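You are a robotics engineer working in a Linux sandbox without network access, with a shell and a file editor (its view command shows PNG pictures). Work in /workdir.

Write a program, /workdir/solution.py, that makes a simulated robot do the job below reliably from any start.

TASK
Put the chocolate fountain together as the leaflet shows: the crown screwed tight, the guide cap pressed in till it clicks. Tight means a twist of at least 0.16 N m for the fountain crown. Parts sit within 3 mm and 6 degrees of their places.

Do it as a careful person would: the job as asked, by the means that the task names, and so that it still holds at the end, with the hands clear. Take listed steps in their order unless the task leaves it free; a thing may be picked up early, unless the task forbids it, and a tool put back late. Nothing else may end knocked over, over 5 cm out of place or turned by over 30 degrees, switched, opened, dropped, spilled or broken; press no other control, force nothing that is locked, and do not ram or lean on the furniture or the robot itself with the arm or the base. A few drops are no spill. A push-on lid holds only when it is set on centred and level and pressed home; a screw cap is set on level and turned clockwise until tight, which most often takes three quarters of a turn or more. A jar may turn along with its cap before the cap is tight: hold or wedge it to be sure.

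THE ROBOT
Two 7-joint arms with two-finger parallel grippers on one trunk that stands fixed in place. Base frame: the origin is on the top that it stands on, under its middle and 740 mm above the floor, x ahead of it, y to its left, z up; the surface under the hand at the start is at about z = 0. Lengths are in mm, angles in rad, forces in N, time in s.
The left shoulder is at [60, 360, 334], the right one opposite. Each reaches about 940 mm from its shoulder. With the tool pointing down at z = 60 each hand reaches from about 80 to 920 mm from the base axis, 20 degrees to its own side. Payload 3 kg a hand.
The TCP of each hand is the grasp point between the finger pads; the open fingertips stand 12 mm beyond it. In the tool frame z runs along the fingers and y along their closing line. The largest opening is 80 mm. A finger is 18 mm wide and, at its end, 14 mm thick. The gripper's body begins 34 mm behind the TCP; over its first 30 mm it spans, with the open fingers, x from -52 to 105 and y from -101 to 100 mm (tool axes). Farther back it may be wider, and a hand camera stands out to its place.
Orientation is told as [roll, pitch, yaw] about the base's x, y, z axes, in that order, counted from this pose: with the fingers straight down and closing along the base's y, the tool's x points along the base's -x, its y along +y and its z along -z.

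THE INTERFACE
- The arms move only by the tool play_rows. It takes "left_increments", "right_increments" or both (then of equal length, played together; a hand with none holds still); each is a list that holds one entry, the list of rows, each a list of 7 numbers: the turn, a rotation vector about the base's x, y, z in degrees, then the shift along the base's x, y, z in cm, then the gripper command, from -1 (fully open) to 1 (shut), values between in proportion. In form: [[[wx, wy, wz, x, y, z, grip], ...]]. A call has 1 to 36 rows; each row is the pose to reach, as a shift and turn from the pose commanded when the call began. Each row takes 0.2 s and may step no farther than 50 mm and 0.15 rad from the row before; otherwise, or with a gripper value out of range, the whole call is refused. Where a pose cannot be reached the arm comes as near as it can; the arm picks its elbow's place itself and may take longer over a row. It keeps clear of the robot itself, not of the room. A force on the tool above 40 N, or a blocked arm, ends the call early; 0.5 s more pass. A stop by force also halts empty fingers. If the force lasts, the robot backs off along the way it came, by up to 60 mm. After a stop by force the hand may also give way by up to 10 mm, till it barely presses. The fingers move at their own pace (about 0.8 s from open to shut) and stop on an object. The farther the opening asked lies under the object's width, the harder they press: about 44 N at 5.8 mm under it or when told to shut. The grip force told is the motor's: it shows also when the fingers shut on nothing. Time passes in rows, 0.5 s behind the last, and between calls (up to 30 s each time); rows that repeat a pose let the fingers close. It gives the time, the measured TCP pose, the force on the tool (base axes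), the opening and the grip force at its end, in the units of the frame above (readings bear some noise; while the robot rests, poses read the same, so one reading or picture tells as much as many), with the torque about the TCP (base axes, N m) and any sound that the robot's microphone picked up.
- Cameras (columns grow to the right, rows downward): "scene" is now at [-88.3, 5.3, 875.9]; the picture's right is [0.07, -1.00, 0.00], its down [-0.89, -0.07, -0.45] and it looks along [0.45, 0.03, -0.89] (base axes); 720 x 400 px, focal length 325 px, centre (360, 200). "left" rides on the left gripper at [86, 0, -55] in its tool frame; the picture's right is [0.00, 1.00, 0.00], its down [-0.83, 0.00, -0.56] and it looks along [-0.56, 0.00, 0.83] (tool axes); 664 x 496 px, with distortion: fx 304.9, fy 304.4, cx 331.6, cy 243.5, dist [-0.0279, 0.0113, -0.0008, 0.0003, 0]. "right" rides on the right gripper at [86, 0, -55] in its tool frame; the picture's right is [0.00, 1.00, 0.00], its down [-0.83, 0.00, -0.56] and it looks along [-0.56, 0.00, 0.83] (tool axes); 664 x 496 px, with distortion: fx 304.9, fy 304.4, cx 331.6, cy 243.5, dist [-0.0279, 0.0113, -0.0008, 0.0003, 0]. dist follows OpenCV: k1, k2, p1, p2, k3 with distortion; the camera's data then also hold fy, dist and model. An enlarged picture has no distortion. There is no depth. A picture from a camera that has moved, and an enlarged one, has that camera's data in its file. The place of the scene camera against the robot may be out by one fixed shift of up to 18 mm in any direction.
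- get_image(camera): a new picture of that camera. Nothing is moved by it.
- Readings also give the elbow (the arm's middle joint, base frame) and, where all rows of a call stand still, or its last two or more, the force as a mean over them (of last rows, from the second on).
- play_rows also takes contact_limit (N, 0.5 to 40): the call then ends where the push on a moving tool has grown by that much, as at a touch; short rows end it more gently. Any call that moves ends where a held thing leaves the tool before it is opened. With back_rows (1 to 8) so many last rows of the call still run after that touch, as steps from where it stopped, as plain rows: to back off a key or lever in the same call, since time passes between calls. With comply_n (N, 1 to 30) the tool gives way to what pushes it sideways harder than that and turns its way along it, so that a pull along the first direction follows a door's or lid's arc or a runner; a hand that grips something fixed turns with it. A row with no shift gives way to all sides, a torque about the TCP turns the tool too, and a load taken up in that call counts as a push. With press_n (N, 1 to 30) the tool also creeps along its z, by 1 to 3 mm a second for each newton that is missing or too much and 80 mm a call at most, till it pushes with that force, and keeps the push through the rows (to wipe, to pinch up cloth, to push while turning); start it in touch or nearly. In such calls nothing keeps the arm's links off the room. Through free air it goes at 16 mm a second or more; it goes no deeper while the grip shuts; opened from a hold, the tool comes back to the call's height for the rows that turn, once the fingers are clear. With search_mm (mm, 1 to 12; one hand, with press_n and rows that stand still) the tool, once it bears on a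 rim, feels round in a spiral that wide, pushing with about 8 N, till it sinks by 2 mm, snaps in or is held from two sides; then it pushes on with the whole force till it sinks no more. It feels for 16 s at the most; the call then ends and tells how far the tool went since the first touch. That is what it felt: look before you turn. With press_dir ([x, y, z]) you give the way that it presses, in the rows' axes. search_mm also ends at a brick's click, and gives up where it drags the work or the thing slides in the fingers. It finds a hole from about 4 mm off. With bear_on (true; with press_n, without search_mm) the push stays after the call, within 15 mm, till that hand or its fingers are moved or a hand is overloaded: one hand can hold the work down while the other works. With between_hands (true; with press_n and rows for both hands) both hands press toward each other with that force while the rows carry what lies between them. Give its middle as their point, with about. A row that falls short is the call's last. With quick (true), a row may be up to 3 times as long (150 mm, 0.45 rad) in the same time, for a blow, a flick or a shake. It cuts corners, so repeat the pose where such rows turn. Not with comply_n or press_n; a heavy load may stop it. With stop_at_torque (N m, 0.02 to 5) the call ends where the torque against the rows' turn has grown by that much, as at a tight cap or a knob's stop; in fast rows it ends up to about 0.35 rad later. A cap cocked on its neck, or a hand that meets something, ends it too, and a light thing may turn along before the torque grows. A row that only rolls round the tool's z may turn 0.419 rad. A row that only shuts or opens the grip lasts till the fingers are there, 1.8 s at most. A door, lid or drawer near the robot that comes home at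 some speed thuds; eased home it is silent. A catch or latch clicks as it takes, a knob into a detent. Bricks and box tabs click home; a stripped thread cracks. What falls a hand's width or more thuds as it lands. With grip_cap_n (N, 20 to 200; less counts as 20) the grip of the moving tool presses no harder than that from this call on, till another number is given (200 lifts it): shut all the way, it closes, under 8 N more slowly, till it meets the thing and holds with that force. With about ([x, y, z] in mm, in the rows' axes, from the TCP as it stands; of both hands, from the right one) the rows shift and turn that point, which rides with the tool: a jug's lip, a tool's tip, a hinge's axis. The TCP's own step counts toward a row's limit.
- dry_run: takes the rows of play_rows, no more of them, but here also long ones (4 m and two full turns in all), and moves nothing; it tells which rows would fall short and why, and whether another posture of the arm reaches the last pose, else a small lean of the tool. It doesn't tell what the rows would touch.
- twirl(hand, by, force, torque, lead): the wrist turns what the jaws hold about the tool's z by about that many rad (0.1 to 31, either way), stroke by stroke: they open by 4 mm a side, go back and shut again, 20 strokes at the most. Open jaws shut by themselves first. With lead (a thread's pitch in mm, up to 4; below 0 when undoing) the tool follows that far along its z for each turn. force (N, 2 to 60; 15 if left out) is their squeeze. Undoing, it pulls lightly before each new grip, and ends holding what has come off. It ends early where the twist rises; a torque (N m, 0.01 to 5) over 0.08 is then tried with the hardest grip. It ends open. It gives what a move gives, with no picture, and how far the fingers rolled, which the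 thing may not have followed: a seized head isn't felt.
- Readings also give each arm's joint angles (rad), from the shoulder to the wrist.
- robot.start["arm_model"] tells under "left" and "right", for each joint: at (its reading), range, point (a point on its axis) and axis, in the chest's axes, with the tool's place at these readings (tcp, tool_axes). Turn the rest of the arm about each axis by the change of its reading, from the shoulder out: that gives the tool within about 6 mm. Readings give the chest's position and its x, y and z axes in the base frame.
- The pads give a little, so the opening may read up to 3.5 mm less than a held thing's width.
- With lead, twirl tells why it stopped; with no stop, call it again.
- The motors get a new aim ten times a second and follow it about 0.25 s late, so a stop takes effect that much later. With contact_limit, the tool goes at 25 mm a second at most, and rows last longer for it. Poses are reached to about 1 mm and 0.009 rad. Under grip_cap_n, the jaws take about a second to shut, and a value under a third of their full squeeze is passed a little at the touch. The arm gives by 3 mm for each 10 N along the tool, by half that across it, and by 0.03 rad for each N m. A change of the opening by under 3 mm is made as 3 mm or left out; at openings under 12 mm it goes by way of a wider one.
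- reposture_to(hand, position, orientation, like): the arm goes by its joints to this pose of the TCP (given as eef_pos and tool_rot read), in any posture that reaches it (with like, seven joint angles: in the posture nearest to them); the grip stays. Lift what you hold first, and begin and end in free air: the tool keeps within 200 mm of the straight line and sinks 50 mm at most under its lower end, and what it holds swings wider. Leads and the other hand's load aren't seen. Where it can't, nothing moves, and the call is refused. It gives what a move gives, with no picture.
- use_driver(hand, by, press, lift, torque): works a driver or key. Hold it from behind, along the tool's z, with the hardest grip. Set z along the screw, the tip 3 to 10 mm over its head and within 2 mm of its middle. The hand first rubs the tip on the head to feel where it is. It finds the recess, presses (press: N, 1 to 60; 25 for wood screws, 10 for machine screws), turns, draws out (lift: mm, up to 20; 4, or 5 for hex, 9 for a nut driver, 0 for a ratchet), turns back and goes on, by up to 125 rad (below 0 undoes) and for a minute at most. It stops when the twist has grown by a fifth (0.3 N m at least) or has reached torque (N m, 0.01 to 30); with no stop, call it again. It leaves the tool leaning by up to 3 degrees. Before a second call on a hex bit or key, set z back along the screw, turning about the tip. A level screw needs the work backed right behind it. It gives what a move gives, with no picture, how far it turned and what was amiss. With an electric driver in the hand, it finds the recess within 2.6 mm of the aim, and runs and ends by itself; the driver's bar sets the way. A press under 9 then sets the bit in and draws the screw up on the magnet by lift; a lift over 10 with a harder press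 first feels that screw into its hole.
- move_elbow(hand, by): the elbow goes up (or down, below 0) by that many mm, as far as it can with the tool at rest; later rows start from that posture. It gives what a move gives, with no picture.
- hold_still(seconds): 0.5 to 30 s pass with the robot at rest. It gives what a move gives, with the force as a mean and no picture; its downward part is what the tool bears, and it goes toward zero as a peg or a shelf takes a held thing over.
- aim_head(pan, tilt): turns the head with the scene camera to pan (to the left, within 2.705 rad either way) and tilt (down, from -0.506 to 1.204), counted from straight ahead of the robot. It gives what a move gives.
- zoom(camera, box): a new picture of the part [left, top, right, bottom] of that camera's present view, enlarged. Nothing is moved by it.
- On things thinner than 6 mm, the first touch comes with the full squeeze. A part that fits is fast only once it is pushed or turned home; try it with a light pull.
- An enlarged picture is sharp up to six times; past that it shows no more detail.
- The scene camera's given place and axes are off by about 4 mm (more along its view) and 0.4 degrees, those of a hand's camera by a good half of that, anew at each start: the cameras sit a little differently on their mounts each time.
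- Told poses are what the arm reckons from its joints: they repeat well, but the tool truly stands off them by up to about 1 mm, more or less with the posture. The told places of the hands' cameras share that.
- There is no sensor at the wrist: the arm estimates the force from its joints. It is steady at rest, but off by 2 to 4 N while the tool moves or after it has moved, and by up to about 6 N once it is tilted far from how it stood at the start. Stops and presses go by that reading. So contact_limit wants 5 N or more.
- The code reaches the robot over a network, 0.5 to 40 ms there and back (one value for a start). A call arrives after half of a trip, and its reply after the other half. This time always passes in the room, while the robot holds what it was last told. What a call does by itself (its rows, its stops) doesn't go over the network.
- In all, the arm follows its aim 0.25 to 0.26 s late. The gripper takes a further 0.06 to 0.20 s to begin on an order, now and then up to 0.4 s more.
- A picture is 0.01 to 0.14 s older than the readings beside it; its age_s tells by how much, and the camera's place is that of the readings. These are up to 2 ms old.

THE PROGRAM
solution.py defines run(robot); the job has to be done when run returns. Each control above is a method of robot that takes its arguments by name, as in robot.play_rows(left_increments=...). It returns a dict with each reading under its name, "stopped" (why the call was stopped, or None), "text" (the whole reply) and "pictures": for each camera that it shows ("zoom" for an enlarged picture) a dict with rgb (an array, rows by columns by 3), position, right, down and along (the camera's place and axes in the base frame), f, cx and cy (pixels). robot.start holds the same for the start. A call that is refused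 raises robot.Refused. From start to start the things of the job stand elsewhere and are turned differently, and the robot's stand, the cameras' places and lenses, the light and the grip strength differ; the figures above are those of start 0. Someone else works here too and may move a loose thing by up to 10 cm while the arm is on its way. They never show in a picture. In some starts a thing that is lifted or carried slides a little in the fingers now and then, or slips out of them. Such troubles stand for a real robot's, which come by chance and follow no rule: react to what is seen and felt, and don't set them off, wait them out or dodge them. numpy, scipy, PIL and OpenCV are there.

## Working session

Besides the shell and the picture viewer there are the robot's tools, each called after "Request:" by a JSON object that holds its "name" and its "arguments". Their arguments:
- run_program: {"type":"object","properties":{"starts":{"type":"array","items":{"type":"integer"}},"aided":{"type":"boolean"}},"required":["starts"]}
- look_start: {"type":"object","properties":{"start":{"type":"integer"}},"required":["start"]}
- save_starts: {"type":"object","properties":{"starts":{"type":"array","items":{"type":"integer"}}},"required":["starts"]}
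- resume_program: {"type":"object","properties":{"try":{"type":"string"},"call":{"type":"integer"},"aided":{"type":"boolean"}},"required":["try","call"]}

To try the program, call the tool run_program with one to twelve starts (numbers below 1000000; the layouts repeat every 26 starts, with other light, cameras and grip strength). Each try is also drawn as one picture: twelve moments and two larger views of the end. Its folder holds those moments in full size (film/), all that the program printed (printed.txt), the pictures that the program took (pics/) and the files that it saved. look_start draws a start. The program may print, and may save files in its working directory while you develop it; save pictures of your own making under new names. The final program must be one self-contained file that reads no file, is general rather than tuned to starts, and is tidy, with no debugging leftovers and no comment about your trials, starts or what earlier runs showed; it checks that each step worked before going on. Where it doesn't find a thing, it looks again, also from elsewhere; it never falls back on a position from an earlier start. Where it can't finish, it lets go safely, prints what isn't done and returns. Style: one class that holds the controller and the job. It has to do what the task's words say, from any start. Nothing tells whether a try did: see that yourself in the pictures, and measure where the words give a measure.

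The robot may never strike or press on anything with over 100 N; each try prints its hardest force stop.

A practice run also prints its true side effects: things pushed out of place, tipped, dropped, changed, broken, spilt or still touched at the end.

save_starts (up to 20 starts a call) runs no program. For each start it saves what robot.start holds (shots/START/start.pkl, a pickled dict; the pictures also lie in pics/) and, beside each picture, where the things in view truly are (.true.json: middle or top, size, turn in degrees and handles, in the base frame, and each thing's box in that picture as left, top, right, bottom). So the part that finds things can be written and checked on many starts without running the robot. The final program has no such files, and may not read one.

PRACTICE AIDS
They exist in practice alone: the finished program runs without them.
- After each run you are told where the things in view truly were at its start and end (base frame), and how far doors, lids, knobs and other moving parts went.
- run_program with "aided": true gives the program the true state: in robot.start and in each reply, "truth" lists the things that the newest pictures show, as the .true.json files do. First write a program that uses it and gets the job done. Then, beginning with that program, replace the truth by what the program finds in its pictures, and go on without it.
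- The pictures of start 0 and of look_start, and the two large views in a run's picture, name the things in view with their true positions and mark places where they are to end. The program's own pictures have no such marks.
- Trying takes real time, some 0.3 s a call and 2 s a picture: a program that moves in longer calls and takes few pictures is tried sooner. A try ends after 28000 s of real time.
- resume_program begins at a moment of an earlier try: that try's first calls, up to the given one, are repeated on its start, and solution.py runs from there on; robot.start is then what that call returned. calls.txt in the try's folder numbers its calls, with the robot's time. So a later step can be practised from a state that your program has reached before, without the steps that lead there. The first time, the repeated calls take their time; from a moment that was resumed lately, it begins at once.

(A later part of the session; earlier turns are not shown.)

```bash
cd /workdir; sed -n 1,420p src/e_job.py
```

```text
# ---------------------------------------------------------------- the controller and the job

class FountainBuilder:
    """One arm works at a time while the other waits at the side. A setback raises RuntimeError.

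    A thing is "seen" when its pose is roughly known and "exact" when it has been measured close up.
    """

    def __init__(self, robot):
        self.robot, self.readings, self.lens = robot, dict(robot.start), {}
        self.arms = [Record(name=name, side=side, opening=80, lens_error=None,
                            shoulder=np.add(robot.start["chest position"], robot.start["arm_model"][name]["point"][0]))
                     for name, side in (("left", 1), ("right", -1))]
        for self.arm in self.arms:
            self.learn_lens(self.arm.name, robot.start, self.tool())
        self.fountain = Record(shape=BASE, pose=None, seen=False, exact=False)
        self.parts = [Record(shape=shape, grip=grip, width=width, seat=seat, play=play, guided=guided, pose=None,
                             seen=False, exact=False, clicked=False, tried=[])
                      for shape, grip, width, seat, play, guided in STEPS]
        self.fitted, self.fixtures, self.board, self.held, self.hold = [], [], pose(), None, None

    # ------------------------------------------------------------ the job

    def run(self):
        try:
            for action, tries in ((self.survey, 4), (self.measure_base, 6), (self.assemble, 18), (self.park, 4)):
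                self.persist(action, tries)
            print("The fountain is together: the crown is tight and the cap has clicked.")
        except Exception as trouble:
            print(f"Stopped: {trouble}. Not done:", ", ".join(part.shape.name for part in self.parts) or "parking")
            self.let_go()

    def persist(self, action, tries):
        for left in reversed(range(tries)):
            try:
                return action()
            except RuntimeError as trouble:
                if not left:
                    raise
                print(f"Trying again: {trouble}.")
                self.back_off()

    def back_off(self):
        """Rises clear of the work, with the part if it is still in the fingers."""
        if not self.held:
            self.set_opening(min(80, self.gap() + 18))
        rise = self.fountain.shape.height + 50 + (self.held.grip if self.held else TIP) - self.tool()[2, 3]
        self.follow([moved(self.tool(), Z * max(rise, 0))], 15)
        if self.twisted():
            with suppress(RuntimeError):
                self.park()

    def let_go(self):
        for action in (self.back_off, self.set_aside, self.park):
            try:
                if self.held or action != self.set_aside:
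                    action()
            except RuntimeError as trouble:
                print(f"While letting go: {trouble}.")

    def assemble(self):
        while self.parts:
            self.install(self.parts[0])
            self.fitted.append(part := self.parts.pop(0))
            self.fountain.shape = stacked(self.fountain.shape, part.shape, part.seat)

    def install(self, part):
        """Gets a part onto its seat from wherever it is, and makes it fast there."""
        finish = {SMALL.name: self.seat_tiers, CROWN.name: self.tighten_crown, CAP.name: self.press_cap}
        for _ in range(12):
            too_soon = [other for other in self.parts[1:] if other.seen and self.on_axis(other)]
            if self.held is part and angle(self.hold[:3, 2], -Z) < 0.18 and self.serves(self.arm, part):
                self.insert(part)
            elif self.held:
                self.set_aside()
            elif too_soon:
                self.take(too_soon[-1])
            elif self.on_axis(part) and self.is_seated(part, part.play + 2.5):
                return finish[part.shape.name](part) if part.shape.name in finish else None
            else:
                self.take(part)
        raise RuntimeError(f"the {part.shape.name} does not get onto its seat")

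    def on_axis(self, part):
        return part.pose is not None and np.hypot(*apply(np.linalg.inv(self.fountain.pose), part.pose[:3, 3])[:2]) < 6

    def serves(self, arm, part):
        """Whether an arm reaches high enough over the fountain to fit the part."""
        return strain(arm, stance(arm, self.fountain.pose, self.fountain.shape.height + part.grip + 25, 0)) < 1.5

    # ------------------------------------------------------------ taking and setting down

    def take(self, part):
        name = part.shape.name
        if not (part.seen and self.on_axis(part)):
            self.locate(part)
        plan = self.plan_grasp(part, self.arms)
        self.use(plan.arm)
        place, top = middle(part.shape, part.pose), skeleton(part.shape, part.pose)[:, 2].max()
        self.travel(self.viewpoint(place, top + 45, 0, roll_of(plan.arm, plan.tool), part), part.width + 18)
        if self.inspect(part, enough=0.3) < 0.72 or not stands(part):
            if not self.examine(part, part.pose, 0.55):
                raise RuntimeError(f"the {name} can't be made out")
        plan = self.plan_grasp(part, [self.arm])
        plan = plan if plan.cost < BARRED else self.plan_grasp(part, self.arms)
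        part.exact = False
        if plan.cost >= BARRED:
            return self.take(self.in_the_way(part))
        part.tried.append(plan.tool)
        self.use(plan.arm)
        up = self.fountain.pose[:3, 2] if self.on_axis(part) else upward(plan.tool)
        self.travel(self.over(part, plan.tool, up, 10), plan.opening)
        if self.feel_way(plan.tool) > 3:
            raise RuntimeError(f"the hand met something on its way to the {name}")
        self.set_opening(0)
        if self.gap() < EMPTY or stands(part) and abs(self.gap() - part.width) > 5:
            raise RuntimeError(f"the fingers did not close on the {name}")
        self.held, self.hold = part, np.linalg.inv(self.tool()) @ part.pose
        self.hold[1, 3] -= apply(np.linalg.inv(self.tool()), plan.tool[:3, 3])[1]  # the fingers centre it
        if part.shape is SPACER and self.hold[2, 2] > 0:  # it is the same either way up
            self.hold = self.hold @ pose(Z * SPACER.height, X * np.pi)
        if plan.opening == PINCH:  # the dome swings in line with the fingers as it rises
            axis = unit(np.array([0, np.sign(self.hold[1, 2]), np.tan(slope(part.shape))]))
            self.hold = moved(self.hold, turn=swing(self.hold[:3, 2], axis), about=0 * Z)
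        if part.shape is AUGER and stands(part) and len(self.fixtures) == 1:
            self.fixtures.append((PEG, part.pose))
        return self.move([moved(self.tool(), (80 if plan.opening == PINCH else 40) * up)], 10)

    def in_the_way(self, part):
        """The neighbour that has to be moved before a hand can get at the next part."""
        for other in self.parts[1:] if part is self.parts[0] else []:
            if other.seen and apart(other.pose[:3, 3], part.pose[:3, 3]) < 280:
                where, other.pose = other.pose, None
                freed, other.pose = self.plan_grasp(part, self.arms).cost < BARRED, where
                if freed:
                    return other
        raise RuntimeError(f"no hand can get at the {part.shape.name}")

    @staticmethod
    def over(part, tool, up, gap):
        """The tool drawn back till its fingertips are a gap over the part."""
        return moved(tool, ((skeleton(part.shape, part.pose) @ up).max() + gap
                            - (apply(tool, fingers(part.width)) @ up).min()) * up)

    def plan_grasp(self, part, arms):
        """The easiest way to take a part with one of these arms."""
        plans, floor = [], skeleton(part.shape, part.pose)[:, 2].min()
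        for where, height, opening, holds in ways_to_hold(part):
            options = []
            for arm in arms:
                detour, serves = effort(arm, part.pose[:3, 3]) + 0.3 * (arm is not self.arm), self.serves(arm, part)
                for (offset, cost), roll in product(holds, np.linspace(-3.1, 3.1, 41)):
                    tool = stance(arm, where, height, roll, offset)
                    if tool[2, 2] < -0.5:
                        tips = apply(tool, fingers(opening))
                        lift = max(0, (np.maximum(self.grounded(tips)[:, 2], floor) + 2 - tips[:, 2]).max())
                        cost += detour + 5 * (cost < 5 and not serves) + lift / 4 + BARRED * (lift > 9)
                        cost += 4 * sum((abs(tool - old) < (0.4, 0.4, 0.4, 15)).all() for old in part.tried)
                        options.append((cost, arm, moved(tool, lift * upward(tool))))
            plans.append(self.easiest(options, opening, part))
            if plans[-1].cost < 6:
                break
        return min(plans, key=lambda plan: plan.cost)

    def set_aside(self):
        """Puts the held part down, as upright as the hand allows, where it is easy to take and to fit."""
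        part, shape = self.held, self.held.shape
        self.inspect_hold()
        lean = angle(self.hold[:3, 2], -Z)
        tilts = (0, np.pi / 2) if slender(shape) else np.arange(0, lean, 0.1)
        tilt = next((tilt for tilt in tilts if abs(lean - tilt) < STEEPEST
                     and apply(self.lowered(0 * Z, 0, tilt), HAND)[:, 2].min() > 8), lean)
        size = bulk(shape) if tilt else shape.radius
        spots = apply(self.board, box((size - 365, size - 125, 0), (365 - size, 125 - size, 0), 25))
        low, high = (np.minimum(self.from_things(spots + rise * Z), self.from_trunk(spots + rise * Z))
                     for rise in (0, PALM + 10 + (0 if tilt else part.grip)))
        efforts = {arm.name: np.array([effort(arm, spot) for spot in spots]) for arm in self.arms}
        cost = (np.maximum(size + 35 - low, 0) / 3 + np.maximum(110 - high, 0) / 15 + efforts[self.arm.name]
                + np.min([efforts[arm.name] + 9 * (not self.serves(arm, part)) for arm in self.arms], axis=0)
                + np.linalg.norm(spots - self.tool()[:3, 3], axis=1) / 1000)
        if lean > 0.7:  # the hand must be able to lean either way there
            cost += np.maximum(abs(apart(spots, self.arm.shoulder) - 450) - 60, 0) / 20 + np.maximum(170 - high, 0) / 30
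        if part is not self.parts[0]:
            cost += np.maximum(280 - apart(spots, self.parts[0].pose[:3, 3]), 0) / 10
        tool = self.lowered(0 * Z, 0, tilt)
        if is_tier(shape) and lean > 2:  # the hand draws back level, so that its upper finger pulls the tier over
            away = unit(upward(tool) * (1, 1, 0)) @ tool[:3, :3]
            later = pose(70 * away)
        else:  # a part that is left lying needs room for the next hold too
            away = upward(tool) @ tool[:3, :3]
            later = pose(apply(self.hold, Z * part.grip), max(lean - 1.2, 0) * unit(swing(Z, -self.hold[:3, 2])))
        body = np.vstack([HAND, apply(later, HAND)]) if tilt > 0.6 else HAND
        tool = self.easiest([(cost[k], self.arm, self.lowered(spots[k], yaw, tilt)) for k in np.argsort(cost)[:30]
                             for yaw in np.arange(16) * np.pi / 8], part.width + 14, body=body).tool
        self.travel(moved(tool, 25 * Z))
        self.feel_way(moved(tool, -4 * Z))
        self.release(tool[:3, :3] @ away)

    def lowered(self, spot, yaw, tilt):
        """The tool pose in which the held part, tilted so as to right the hand, just touches down on a spot."""
        shape, tool = self.held.shape, pose(turn=Z * yaw) @ np.linalg.inv(self.hold)
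        tool = moved(tool, turn=tilt * unit(swing(tool[:3, 2], -Z)))
        lowest = apply(tool, np.vstack([skeleton(shape, self.hold), fingers(self.gap())]))[:, 2].min()
        return moved(tool, spot - (*middle(shape, tool @ self.hold)[:2], lowest))

    def release(self, up):
        """Takes the push off first, or a finger that still bears on the part would drag it along."""
        part, push = self.held, self.readings[self.arm.name + "_force"] @ up
        part.pose = self.tool() @ self.hold
        self.follow([moved(self.tool(), (GIVE * max(push, 0) + 0.5) * up)])
        self.held = None
        self.set_opening(min(80, self.gap() + 15))
        self.move([self.over(part, self.tool(), up, 18 if stands(part) else 32)], 15)

    # ------------------------------------------------------------ fitting

    def insert(self, part):
        """Lines the held part up over the fountain, lowers it as far as it goes and lets go."""
        top = self.fountain.shape.height
        above = top + (25 if part.shape.keyed or slender(part.shape) else 12)
        self.aim(part, above)
        if not self.inspect_hold():
            return self.set_aside()
        axis, seat = self.fountain.pose[:3, 2], self.fountain.pose @ pose(Z * part.seat)
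        yaw = heading((self.tool() @ self.hold)[:3, 0] @ seat[:3, :3])
        tool = seat @ pose(turn=Z * (yaw - part.shape.keyed * wrap(yaw, np.pi / 2))) @ np.linalg.inv(self.hold)
        self.move([moved(tool, (above - part.seat) * axis)], 25)
        self.settle(moved(tool, (above - part.seat) * axis))
        # The palm must stay over the auger's tip, so the lower rings slide the last of their way down the tube.
        lowest = max(-2, top + 3 - PALM - self.height_of(tool))
        goal = moved(tool, lowest * axis)
        rise = lowest + self.feel_way(goal)
        if part.shape.keyed and part.guided < rise < 14:
            rise = lowest + self.coax(goal)
        if rise > part.guided:
            raise RuntimeError(f"the {part.shape.name} did not go on")
        return self.release(axis)

    def aim(self, part, above):
        """Holds the part beside the fountain's top, and measures that top with the same camera."""
        for attempt in range(3):
            if not self.fountain.exact:
                self.measure_base()
            yaws = np.arange(0, 2 * np.pi, np.pi / (2 if part.shape.keyed else 12))
            tools = [self.fountain.pose @ pose(Z * above, Z * yaw) @ np.linalg.inv(self.hold) for yaw in yaws]
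            tool = self.easiest([(0, self.arm, tool) for tool in tools], part.width + 14).tool
            beside = [moved(tool, side * (part.shape.radius + 28) * tool[:3, 1]) for side in (-1, 1)]
            self.travel(min(beside, key=lambda option: strain(self.arm, option)
                            + np.linalg.norm((option - self.tool())[:2, 3]) / 100))
            if self.inspect_top(located=attempt > 0):
                return
        raise RuntimeError("the fountain's top can't be made out")

    def coax(self, goal):
        """Pushes lightly on a keyed part while turning it to and fro. Returns how much of the way is left."""
        start, axis = self.tool(), self.fountain.pose[:3, 2]
        for yaw in np.radians([3, -3, 6, -6, 9, -9]):
            sunk = self.height_of(start) - self.height_of(self.tool())
            if sunk < 4:
                self.follow([moved(start, -sunk * axis, yaw * axis, self.fountain.pose[:3, 3])], rest=3, press_n=6)
        return self.feel_way(moved(self.tool(), (self.height_of(goal) - self.height_of(self.tool())) * axis))

    def height_of(self, where):
        """Height over the fountain's foot, along its axis."""
        return (where - self.fountain.pose)[:3, 3] @ self.fountain.pose[:3, 2]

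    def rise(self, part):
        return self.height_of(part.pose) - part.seat

    def wring(self, height, opening, force, stroke=STROKE, **limit):
        """Presses the fingertips on what is at this height and turns it clockwise by one stroke.

        Returns the height at the stroke's end and how far it turned.
        """
        axis = self.fountain.pose[:3, 2]
        over = stance(self.arm, self.fountain.pose, height + TIP + 8, roll_of(self.arm, self.tool()))
        if self.arm.opening != opening:
            self.travel(moved(over, 20 * axis), opening)
            self.move([over], 8)
        start = stance(self.arm, self.fountain.pose, height + TIP + 3, self.arm.side * stroke / 2)
        self.spin(self.arm.side * (roll_of(self.arm, start) - roll_of(self.arm, self.tool())))
        self.settle(start)
        self.follow([self.tool()], rest=4, press_n=force)
        if force > 20:
            drift = np.cross(axis, np.cross((self.tool() - start)[:3, 3], axis))
            self.follow([moved(self.tool(), -1.5 * drift)], press_n=force)
        self.spin(-stroke, press_n=force, **limit)
        sunk, push = height + TIP - self.height_of(self.tool()), self.readings[self.arm.name + "_force"] @ axis
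        turn = self.arm.side * (roll_of(self.arm, start) - roll_of(self.arm, self.tool()))
        self.follow([moved(self.tool(), (GIVE * max(push, 0) + 10 + max(sunk, 0)) * axis)])
        if sunk > 7:
            raise RuntimeError("the fingertips slid off what they were turning")
        return height - sunk, turn

    def seat_tiers(self, part):
        """The upper tiers can catch on their spacers; turning the top one under a push settles both."""
        for force in (9, 9, 14, 9, 14, 18):
            height = self.height_of(part.pose) + DOME
            for _ in range(2):
                height = self.wring(height, 44, force)[0]
            self.move([moved(self.tool(), 40 * self.fountain.pose[:3, 2])], 15)
            if self.is_seated(part, 1.2) and height < part.seat + DOME + 1.2 or not part.seen:
                break
        if not part.seen or self.rise(part) > 2.8:
            raise RuntimeError("the tiers do not settle")

    def tighten_crown(self, part):
        """Runs the crown down, then tightens it under a hard push, which keeps the tube from turning along.

        The fingertips are wedged in the crown's funnel, so that the stack can't tip away from under them.
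        """
        height, opening, tight = self.height_of(part.pose) + FUNNEL, 5, False
        for _ in range(8):
            before, height = height, self.wring(height, opening, 11)[0]
            if before - height < 0.9 and height < part.seat + FUNNEL + 1.2:
                break
        self.wring(height, opening, 30, 1.5)
        for margin in (1.6, 1.6, 1.6, 1.6, 1.3, 1.3, 1.1, 1.1):
            tight = tight or self.wring(height, opening, 30, 1.5, stop_at_torque=margin * TIGHT)[1] < 1.2
        self.move([moved(self.tool(), 30 * self.fountain.pose[:3, 2])], 15)
        if not (self.is_seated(part, 1.5) and tight):
            raise RuntimeError("the crown is not tight on its seat")

    def press_cap(self, part):
        """Pushes on the cap's knob with the shut fingertips, ever harder, till it clicks."""
        axis = self.fountain.pose[:3, 2]
        touch = stance(self.arm, self.fountain.pose, part.seat + CAP.height + TIP, roll_of(self.arm, self.tool()))
        self.set_opening(0)
        self.travel(moved(touch, 12 * axis))
        self.feel_way(moved(touch, -3 * axis))
        for force, deeper in ((18, 0), (30, 0), (None, 3), (None, 7)):
            if not part.clicked:
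                self.follow([moved(self.tool(), -deeper * axis)], rest=5, **({"press_n": force} if force else {}))
        self.follow([moved(self.tool(), 45 * axis)], 15)
        if not (self.is_seated(part, 1.5) and part.clicked):
            raise RuntimeError("the cap has not clicked home")

    # ------------------------------------------------------------ finding things

    def survey(self):
        """With both arms out of the way, the head camera finds the board, the leaflet and the parts."""
        for self.arm in self.arms:
            self.park()
        self.call("aim_head", pan=0.0, tilt=1.05)
        self.learn_lens("scene", self.call("get_image", camera="scene"), pose())
        view = self.look((400, 0, 0), 450, camera="scene")
        guesses = [pose((450, 0, BOARD_TOP), Z * yaw) for yaw in np.arange(0, np.pi, 0.025)]
        board = search([view], BOARD, guesses, grid(240, 7), (10, 0.1, 0.001, 0.03), cropped=False)
        if board.match < 0.5:
            raise RuntimeError("the board can't be seen")
        view.known.append((BOARD, board.pose))
        guesses = [pose((300, 0, 0), Z * yaw) for yaw in np.arange(0, 2 * np.pi, 0.05)]
        leaflet = search([view], LEAFLET, guesses, grid(400, 7), (10, 0.1, 0.001, 0.05), cropped=False)
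        self.board, self.fixtures = board.pose, [(LEAFLET, leaflet.pose)]
        self.take_stock([self.look(place, 215, camera="scene") for place in self.stations()], self.everywhere(), 0.5)
        for part in self.parts:
            if not part.seen and self.fountain.seen:  # most likely the base hides it
                part.pose = moved(pose(self.fountain.pose[:3, 3]), 120 * unit(self.fountain.pose[:3, 3] * (1, 1, 0)))

    def measure_base(self):
        self.locate(self.fountain)
        height = max(210, self.fountain.shape.height + 60 + (self.held.grip if self.held else 0))
        self.travel(self.viewpoint(self.fountain.pose[:3, 3], height, 40 if self.held else 0))
        self.inspect(self.fountain)

    def stations(self):
        return apply(self.board, [(along, 0, 0) for along in (-290, 0, 290)])

    def everywhere(self):
        return apply(self.board, box((-400, -160, 0), (400, 160, 0), 81))

    def grounded(self, points):
        """The places on the board or the table under these points."""
        on_board = (abs(apply(np.linalg.inv(self.board), points)[:, :2]) < (396, 156)).all(1)
        return np.column_stack([points[:, :2], BOARD_TOP * on_board])

    def take_stock(self, views, places, enough):
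        """Finds what the views should show: first where it was, then upright or leaning at these places."""
        loose = sorted(self.loose(), key=lambda part: PLAINEST_FIRST.index(part.shape.name))
        wanted = [thing for thing in [self.fountain] + loose
                  if not thing.seen or min(off_centre(view, thing.pose[:3, 3]) for view in views) < 0.85]
        for stage, needed in enumerate((0.55, 0.7, enough)):
            for thing in [thing for thing in wanted if thing.seen or stage]:
                shape = thing.shape
                guesses = upright(shape, places) if stage else spun(shape, [thing.pose])
                guesses += leaning(shape, places) if stage == 2 else []
                doubt = (5, 3, 0.08 if stage == 2 else 0.02, 0.3)
                fit = search(views, shape, guesses, grid(50 if stage else 25, 2.5), doubt, cropped=False)
                thing.seen = fit.quality > needed
                if thing.seen:
                    wanted = [other for other in wanted if other is not thing]
                    if not thing.exact or apart(fit.pose[:3, 3], thing.pose[:3, 3]) > 6:
                        thing.pose, thing.exact = fit.pose, False
                    for view in views:
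                        view.known.append((shape, fit.pose))
                        view.solids.append((shape, fit.pose))

    def locate(self, thing):
        """Looks from above where the thing was; failing that, over the whole board, from two sides."""
        rounds = [(self.stations(), roll, self.everywhere(), 0.58) for roll in (0.8, -1.2)]
        if thing.pose is not None:
            last = self.grounded(middle(thing.shape, thing.pose)[None])
            rounds.insert(0, (last, None, last + grid(160, 80), 0.66))
        for targets, roll, places, enough in rounds:
            views = [self.overlook(target, roll) for target in targets]
            self.take_stock(views, places, enough)
            if thing.seen or thing is not self.fountain and self.rummage(thing, views, places, roll):
                return
        raise RuntimeError(f"the {thing.shape.name} can't be found")

    def rummage(self, part, views, places, roll):
        """Looks for a part that has fallen over, or into the pan. Says whether it was found."""
        shape, fountain, guesses = part.shape, self.fountain, fallen(part.shape, self.grounded(places))
        for _ in range(2):
            fit = search(views, shape, guesses, grid(42, 2.5), ANY_WAY_UP, cropped=False)
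            if fit.quality < 0.48:
                break
            if self.examine(part, fit.pose, 0.62):
                return True
            for view in views:
```

```bash
cd /workdir; sed -n 420,810p src/e_job.py
```

```text
            for view in views:
                view.known.append((shape, fit.pose))
        view = self.overlook(apply(fountain.pose, 70 * Z), roll, 120)
        view.traced.append((fountain.shape, fountain.pose))
        ring = apply(fountain.pose, 50 * round_about_z(np.arange(6) * np.pi / 3)[0])
        fit = search([view], shape, fallen(shape, ring, fountain), grid(30, 2.5), ANY_WAY_UP, cropped=False)
        return fit.quality > 0.42 and self.examine(part, fit.pose, 0.62)

    def overlook(self, place, roll=None, radius=190):
        """A view from high over a place; with no roll given, from where the fountain doesn't hide it."""
        self.turn_to(place)
        if roll is None:
            offset = (self.fountain.pose[:3, 3] - place)[:2]
            facing = wrap(self.arm.side * (heading(offset) - tool_yaw(self.arm, place, 0)))
            roll = np.clip(facing, -1.8, 1.8) if 40 < np.linalg.norm(offset) < 200 else 0.8
        self.travel(self.viewpoint(place, 310 + (self.held.grip if self.held else 0), 60, roll))
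        return self.look(place, radius)

    def turn_to(self, place):
        if not self.held:
            self.use(min(self.arms, key=lambda arm: effort(arm, place) + 0.3 * (arm is not self.arm)))

    def viewpoint(self, place, height, back, roll=0.8, part=None):
        """A pose in easy reach from which the hand's camera sees a place, and the part that is there."""
        options = []
        for turn, further, rise in product(roll + np.linspace(-3, 3, 13), (0, 50, 100, 150), (0, 35, 90)):
            tool = stance(self.arm, pose((*place[:2], rise)), height, turn) @ pose(X * (back + further))
            cost = 2 * strain(self.arm, tool) + abs(turn - roll) + further / 50 + rise / 25
            options.append((cost + (12 * self.screened(tool, place, part) if part else 0), self.arm, tool))
        return self.easiest(options, 80).tool

    def screened(self, tool, place, part):
        """The share of a part at a place that other things hide from the hand's camera."""
        marks = place + part.shape.radius * round_about_z(np.arange(5) * 0.4 * np.pi)[0]
        sight = np.linspace(marks, (tool @ self.lens[self.arm.name].mount)[:3, 3], 12)[1:]
        return np.mean((self.from_things(sight.reshape(-1, 3), part).reshape(-1, 5) < 2).any(0))

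    def calibrate(self):
        """Seen from three sides, a part seems to shift by the error in the camera's given place."""
        def worth(thing):
            awkward = strain(self.arm, stance(self.arm, thing.pose, 210, 0)) > 1 or thing.pose[2, 2] < 0.9995
            return thing.shape.radius - 100 * awkward

        mark = max((thing for thing in [self.fountain] + self.loose() if thing.seen), key=worth)
        rough, rates, places = mark.pose[:2, 3].copy(), [], []
        for roll in (1.6, 0, -1.6):
            self.travel(stance(self.arm, pose(mark.pose[:3, 3]), max(165, mark.shape.height + 60), roll), 80)
            self.inspect(mark, 25, (-5, 0, 5))
            rates.append(np.hstack([np.eye(3)[:, :2], self.tool()[:3, :3]]))
            places.append(mark.pose[:3, 3] - BOARD_TOP * Z)
        solution, misfit = np.linalg.lstsq(np.vstack(rates), np.hstack(places), rcond=None)[:2]
        if misfit[0] > 6:
            raise RuntimeError(f"the {mark.shape.name} did not keep still")
        if all(arm.lens_error is None for arm in self.arms):  # the head camera is out by much the same everywhere
            for _, where in [(BOARD, self.board)] + self.solids(mark):
                where[:2, 3] += solution[:2] - rough
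        self.arm.lens_error, mark.pose[:3, 3] = solution[2:], (*solution[:2], BOARD_TOP)

    # ------------------------------------------------------------ measuring things

    def close_ups(self, thing, where, slack=10):
        """A view of the whole thing and, for the auger, a closer one of its flight's end."""
        shape, others = thing.shape, self.solids(thing)
        views = [self.look(middle(shape, where), bulk(shape) + slack, others)]
        if shape is AUGER:
            views.append(self.look(apply(where, Z * (shape.height - 20)), 18 + slack, others))
        return views

    def inspect(self, thing, slack=10, rises=(0,), enough=0.55):
        """Measures a thing that stands under the hand. Returns how well it matched."""
        shape, doubt, shifts = thing.shape, (3, 3, 0.1, 0.2), grid(slack, 1.5)
        views, place = self.close_ups(thing, thing.pose, slack), [middle(shape, thing.pose)]
        fit = measure(views, shape, spun(shape, [moved(thing.pose, rise * Z) for rise in rises]), shifts, doubt)
        if fit.match < 0.75:
            other = measure(views, shape, upright(shape, place) + leaning(shape, place), shifts, doubt)
            fit = max(fit, other, key=lambda fit: fit.match)
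        thing.seen = thing.exact = fit.match > enough
        if not thing.seen:
            raise RuntimeError(f"the {shape.name} is not where it was")
        thing.pose = levelled(views, shape, fit.pose)
        return fit.match

    def examine(self, part, guess, enough):
        """Works out from two sides how a part lies. Says whether it is there."""
        shape, place, views = part.shape, middle(part.shape, guess), []
        self.turn_to(place)
        for roll in (0.9, -0.9):
            self.travel(self.viewpoint(place, place[2] + bulk(shape) + 70, 0, roll, part), 80)
            views.append(self.look(place, bulk(shape) + 16, self.solids(part)))
        under = self.grounded(place[None])
        guesses = [guess] + fallen(shape, under)
        if apart(place, self.fountain.pose[:3, 3]) < BASE.radius + bulk(shape):
            guesses += fallen(shape, under, self.fountain)
        fit = attitude(views, shape, guesses)
        part.seen = part.exact = fit.match > enough
        if part.seen:
            part.pose = levelled(views, shape, fit.pose)
        return part.seen

    def inspect_hold(self):
        """Measures how the held part sits in the fingers, where it may have slid and swung. Says whether it could."""
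        shape, tool = self.held.shape, self.tool()
        where, (across, closing, along) = tool @ self.hold, tool[:3, :3].T
        views = self.close_ups(self.held, where)
        fit = measure(views, shape, [where], box((-2, -2, -2), (2, 2, 2), 1), (1, 1, 0.015, 0.1))
        if fit.match < 0.85:
            for sway, reach in ((0.2, 6 + shape.height / 7), (0.04, 4)):
                guesses = [moved(where, side * closing, tip * closing, tool[:3, 3])
                           for tip, side in product(np.linspace(-sway, sway, 21), (-1.2, 0, 1.2))]
                where = search(views[:1], shape, guesses, grid(reach, 1, across, along), (1, 1, 0.03, 0.01)).pose
            slid = measure(views, shape, [where], grid(1, 1), (1, 1, 0.03, 0.1))
            fit = slid if slid.match > fit.match + 0.03 else fit
        if fit.match > 0.55:
            self.hold = np.linalg.inv(tool) @ fit.pose
        return fit.match > 0.55

    def inspect_top(self, located):
        """Measures where the fountain's top is. Says whether it was there."""
        fountain, axis = self.fountain, self.fountain.pose[:3, 2]
        load = [(self.held.shape, self.tool() @ self.hold)]
        view = self.look(apply(fountain.pose, Z * (fountain.shape.height - 12)), 28, load)
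        fit = measure([view], fountain.shape, [fountain.pose], grid(6, 1), (2, 0.3, 1e-4, 0.1))
        if (located or fit.match > 0.4) and 0 < len(self.fitted) <= 3:
            self.check_drive(view, fit.pose)
        fountain.seen = fountain.exact = fit.match > 0.4
        if fountain.seen:
            top = apply(fit.pose, Z * fountain.shape.height)
            where = moved(fit.pose, turn=swing(fit.pose[:3, 2], axis), about=top)
            fountain.pose = moved(where, -self.height_of(where) * axis)
        return fountain.seen

    def check_drive(self, view, foot):
        """The coupling or the auger may be knocked off before the tiers are on. Then the steps are gone over again."""
        part = self.fitted[:2][-1]
        view.solids += [(later.shape, foot @ pose(Z * later.seat)) for later in self.fitted[2:]]
        if measure([view], part.shape, [foot @ pose(Z * part.seat)], grid(2, 0.5), (1, 0.3, 1e-3, 0.1)).match < 0.62:
            self.parts, self.fitted = self.fitted + self.parts, []
            self.fountain.shape, self.fountain.exact, part.seen = BASE, False, False
            raise RuntimeError(f"the {part.shape.name} is off its seat")

    def inspect_seat(self, part):
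        """Measures a part that has been set on the fountain, from a second side if need be."""
        fountain, axis, roll = self.fountain, self.fountain.pose[:3, 2], roll_of(self.arm, self.tool())
        seat, best = moved(part.pose, -self.rise(part) * axis), 0.55
        seats = [seat, pose(apply(fountain.pose, Z * part.seat), swing(seat[:3, 2], axis)) @ moved(seat, -seat[:3, 3])]
        top = apply(fountain.pose, Z * max(part.seat + part.shape.height, fountain.shape.height))
        part.seen = False
        for turn in (roll, roll - np.copysign(1.5, roll)):
            if best < 0.7:
                self.travel(self.viewpoint(top, top[2] + 30, 30, turn), 80)
                shifts = box((-1, -1, -3), (1, 1, 13), 0.8) @ fountain.pose[:3, :3].T
                fit = measure(self.close_ups(part, seat, 14), part.shape, seats, shifts, (0.5, 2, 0.01, 0.1))
                if fit.match > best and np.linalg.norm(np.cross(fit.pose[:3, 3] - top, axis)) < 3.5:
                    part.pose, part.seen, best = fit.pose, True, fit.match

    def is_seated(self, part, tolerance):
        self.inspect_seat(part)
        seated = part.seen and self.rise(part) < tolerance
        if seated and part.shape is AUGER:  # from now on its flight tells the fountain's yaw
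            yaw = heading(part.pose[:3, 0] @ self.fountain.pose[:3, :3])
            self.fountain.pose = self.fountain.pose @ pose(turn=Z * yaw)
        return seated

    def learn_lens(self, camera, reply, carrier):
        view = view_of(reply["pictures"][camera])
        mount = pose(view.eye)
        mount[:3, :3] = view.axes
        self.lens[camera] = Record(mount=np.linalg.inv(carrier) @ mount, focal=view.focal, centre=view.centre,
                                   size=np.array(view.rgb.shape[1::-1]))

    def look(self, place, radius, solids=(), camera=None):
        """An enlarged view of a ball, from the working hand's camera unless another is named."""
        lens, carrier = self.lens[camera or self.arm.name], pose() if camera else self.tool()
        local = apply(np.linalg.inv(carrier @ lens.mount), place)
        scale = lens.focal / max(local[2], 1)
        half = lens.size / 2 * np.clip(2 * radius * scale / lens.size[1], 1 / 6, 0.99)
        centre = np.clip(lens.centre + local[:2] * scale, half, lens.size - half)
        corners = np.hstack([centre - half, centre + half]).tolist()
        view = view_of(self.call("zoom", camera=camera or self.arm.name, box=corners)["pictures"]["zoom"])
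        view.solids += solids
        if not camera:
            view.solids += [(FINGER, carrier @ pose((0, side * (self.gap() / 2 + 8), -PALM))) for side in (-1, 1)]
            if self.arm.lens_error is not None:
                view.eye -= carrier[:3, :3] @ self.arm.lens_error
        return view

    # ------------------------------------------------------------ keeping clear

    def easiest(self, options, opening, but=None, body=HAND):
        """The best of some (cost, arm, tool pose), counting also strain, turning and lack of room."""
        plans, best = [], Record(cost=np.inf, arm=self.arm, tool=self.tool(), opening=opening)
        for cost, arm, tool in options:
            turn, stretch = abs(roll_of(arm, tool) - roll_of(arm, self.tool(arm))), strain(arm, tool)
            cost += stretch + 0.1 * turn + BARRED * (stretch > 2.4)
            plans.append(Record(cost=cost, arm=arm, tool=tool, opening=opening))
        for plan in sorted(plans, key=lambda plan: plan.cost):
            if plan.cost >= best.cost:
                break
            room = min(self.room(plan.arm, moved(plan.tool, back * upward(plan.tool)), opening, but, body)
                       for back in (0, 50))
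            plan.cost += 0.02 * max(0, 25 - room) ** 2 + BARRED * (room < 1.5)
            if plan.cost < min(best.cost, BARRED) and plan.tool[2, 2] > -0.95:
                plan.cost += BARRED * (not self.reaches(plan.arm, plan.tool))
            best = min(best, plan, key=lambda plan: plan.cost)
        return best

    def reaches(self, arm, tool):
        start = self.tool(arm)
        way = arc(arm, start, moved(tool, 80 * Z))[3::3] + [moved(tool, 80 * Z), tool]
        text = self.call("dry_run", **self.rows(arm, start, way))["text"]
        return "fall short" not in text or arm is not self.arm and "other arm" in text

    def loose(self):
        return [part for part in self.parts if part is not self.held]

    def solids(self, but=None):
        return self.fixtures + [(thing.shape, thing.pose) for thing in [self.fountain] + self.loose()
                                if thing.pose is not None and thing is not but]

    def room(self, arm, tool, opening, but=None, body=HAND):
        """The gap that the hand and the forearm leave to everything else. Flat ground needs less of it."""
        body, wrist = apply(tool, body), wrist_of(arm, tool)
        half = (arm.shoulder - wrist) / 2
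        forearm = half + np.sqrt(max(LINK ** 2 - half @ half, 0)) * Z
        inward = arm.side * unit(np.cross(forearm, tool[:3, 2]))  # the forearm bulges to that side
        balls = wrist + [0 * Z, 62 * inward, 55 * inward + 0.3 * forearm, 0.3 * forearm, 0.55 * forearm]
        points = np.vstack([body, apply(tool, fingers(opening)), balls])
        girth = np.repeat([0, 58], [len(points) - len(balls), len(balls)])
        return min((self.from_things(points, but) - girth).min(), self.from_trunk(body).min(),
                   2.5 * (body - self.grounded(body))[:, 2].min())

    def from_things(self, points, but=None):
        return np.min([np.full(len(points), 500)] + [distance(*solid, points) for solid in self.solids(but)], axis=0)

    def from_trunk(self, points):
        """Distance from the head's mast and from the pedestals, which widen into the shoulders."""
        girth = np.interp(points[:, 2], (180, 260), (108, 135))
        return np.min([apart(points, 0) - 45] + [apart(points, arm.shoulder) - girth for arm in self.arms], axis=0)

    def clear_height(self, tool, lowest, margin):
        """The first height from the lowest up where the hand and its load have a margin, else the roomiest."""
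        body = np.vstack([HAND, skeleton(self.held.shape, self.hold)]) if self.held else HAND
        opening, options = max(self.gap(), self.arm.opening), []
        for height in np.arange(lowest, max(440, lowest + 1), 15):
            room = self.room(self.arm, moved(tool, (height - tool[2, 3]) * Z), opening, body=body)
            if room > margin:
                return height
            options.append((height / 100 - room, height))
        return min(options)[1]

    # ------------------------------------------------------------ moving

    def use(self, arm):
        for self.arm in self.arms:
            if self.arm is not arm or self.twisted():
                self.park()
        self.arm = arm
        if arm.lens_error is None and any(thing.seen for thing in [self.fountain] + self.loose()):
            self.calibrate()

    def park(self):
        """Swings the arm aside, and further round if the other may need the room at its shoulder."""
        arm, tool = self.arm, self.tool()
        crowded = any(part.seen and apart(part.pose[:3, 3], arm.shoulder) < 280 for part in self.parts)
        bearing = 1.5 if crowded else 0.7
        goal = stance(arm, pose(arm.shoulder, Z * arm.side * bearing) @ pose(520 * X), 20, 0.8)
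        turn = max(0, bearing - arm.side * heading(tool[:3, 3] - arm.shoulder))
        if self.twisted():
            aside = moved(tool, turn=arm.side * turn * Z)
            with suppress(RuntimeError):
                self.travel(moved(aside, (goal - tool)[:3, 3] + 200 * aside[:3, 2] * (1, 1, 0)))
            self.unwind(goal, -bearing)
        elif turn > 0.1:
            self.travel(goal)

    def twisted(self):
        """Whether the upper arm has wound round or the wrist has bent back, or may do so as the hand is righted."""
        joints = self.readings[self.arm.name + "_joint angles"]
        return abs(joints[2]) > 1.25 or joints[5] < -0.2 or not self.held and self.tool()[2, 2] > -0.7

    def unwind(self, goal, first_joint):
        """Goes by the joints into an easy posture. That is only safe high over everything."""
        if self.tool()[2, 3] < 280:
            raise RuntimeError(f"the {self.arm.name} arm is not free to unwind")
        with suppress(RuntimeError):
            self.call("reposture_to", hand=self.arm.name, position=goal[:3, 3].tolist(),
                      orientation=[0.0, 0.0, heading(-goal[:3, 0])], like=[first_joint, *EASY_JOINTS])

    def travel(self, goal, opening=None):
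        """Goes to a pose by a way that keeps clear of everything. A part is carried no higher than it must be."""
        ends, way = np.array([self.tool()[:3, 3], goal[:3, 3]]), arc(self.arm, self.tool(), goal)
        self.arm.opening = opening or self.arm.opening
        away = np.array([apart(ends, tool[:3, 3]) for tool in way])
        lows = [ends[:, 2].min() if self.held else tool[2, 3] for tool in way]
        margins = np.minimum(35, 8 + away.min(1) / 3)
        rises = [self.clear_height(tool, low, margin) - low for tool, low, margin in zip(way, lows, margins)]
        heights = lows + maximum_filter1d(rises, 3)
        if self.held:
            heights = np.maximum(heights, (ends[:, 2] - 4 * np.maximum(away - 90, 0)).max(1))
        heights = np.minimum(np.maximum.accumulate(heights), np.maximum.accumulate(heights[::-1])[::-1])
        self.move([moved(tool, (height - tool[2, 3]) * Z) for tool, height in zip(way, heights)] + [goal])

    def move(self, way, step=45):
        """A move through free air that has to arrive."""
        stopped = self.follow(way, step, rest=1)
        if stopped or np.linalg.norm((self.tool() - way[-1])[:3, 3]) > 10:
            raise RuntimeError(f"the {self.arm.name} hand did not get there ({stopped or 'out of reach'})")

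    def settle(self, goal):
        for _ in range(2):
            shift, turn = (self.tool() - goal)[:3, 3], turn_between(self.tool(), goal)
            if np.linalg.norm(shift) > 0.4 or np.linalg.norm(turn) > 0.005:
                self.follow([goal])

    def feel_way(self, goal):
        """Moves slowly till the goal or a touch. Returns how much of the way is left."""
        left = np.inf
        while left > 2.5:
            before, stopped = left, self.follow([goal], 4.9, contact_limit=7)
            left = np.linalg.norm((self.tool() - goal)[:3, 3])
            if not stopped or before - left < 1.5:
                break
        return left

    def spin(self, yaw, **options):
        """Rolls the tool about its own axis, anticlockwise as seen from above."""
        start = self.tool()
        way = [start @ pose(turn=-Z * turn) for turn in np.linspace(0, yaw, 2 + int(abs(yaw) / 0.35))[1:]]
        stopped = self.follow(way, turn_step=0.4, rest=1, **options)
        if stopped and "torque grew" not in stopped:
            raise RuntimeError("the hand was stopped while turning")

    def follow(self, way, step=45, turn_step=0.14, rest=0, **options):
        """Plays a way of tool poses. Returns why it was stopped, if it was."""
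        poses = [self.tool()]
        for goal in way:
            last = poses[-1]
            shift, turn = (goal - last)[:3, 3], turn_between(last, goal)
            count = 1 + int(max(np.linalg.norm(shift) / step, np.linalg.norm(turn) / turn_step))
            poses += [moved(last, shift * share, turn * share) for share in np.arange(1, count + 1) / count]
        poses += poses[-1:] * rest
        for first in range(0, len(poses) - 1, 36):
            rows = self.rows(self.arm, poses[first], poses[first + 1:first + 37])
            stopped = self.call("play_rows", **rows, **options)["stopped"]
            if self.held and (self.gap() < EMPTY or "left the tool" in (stopped or "")):
                self.lose_part()
            if stopped:
                return stopped
        return None

    def lose_part(self):
        """A part that slips out over the fountain's axis may have landed on its seat; else it is on the ground."""
        part, self.held = self.held, None
        part.pose, part.seen = self.tool() @ self.hold, False
        if not self.on_axis(part):
            part.pose = pose(self.grounded(part.pose[None, :3, 3])[0])
        raise RuntimeError(f"the {part.shape.name} slipped out")

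    @staticmethod
    def rows(arm, origin, way):
        rows = [[*np.degrees(turn_between(origin, where)), *(where - origin)[:3, 3] / 10, 1 - arm.opening / 40]
                for where in way]
        return {arm.name + "_increments": [np.array(rows).tolist()]}

    def set_opening(self, opening):
        self.arm.opening = opening
        self.follow([self.tool()])

    def call(self, name, **arguments):
        try:
            reply = getattr(self.robot, name)(**arguments)
        except self.robot.Refused as refusal:
            raise RuntimeError(f"{name} was refused ({refusal})") from refusal
        self.readings.update(reply)
        if self.parts and any(line.startswith("heard") and "snap" in line for line in reply["text"].splitlines()):
            self.parts[0].clicked = True
        return reply

    def tool(self, arm=None):
        name = (arm or self.arm).name
        turn = Rotation.from_euler("xyz", self.readings[name + "_tool_rot"]).as_rotvec()
        return pose(self.readings[name + "_eef_pos"], turn) @ DOWN

    def gap(self):
        return self.readings[self.arm.name + "_finger_gap"]


def run(robot):
    FountainBuilder(robot).run()
```

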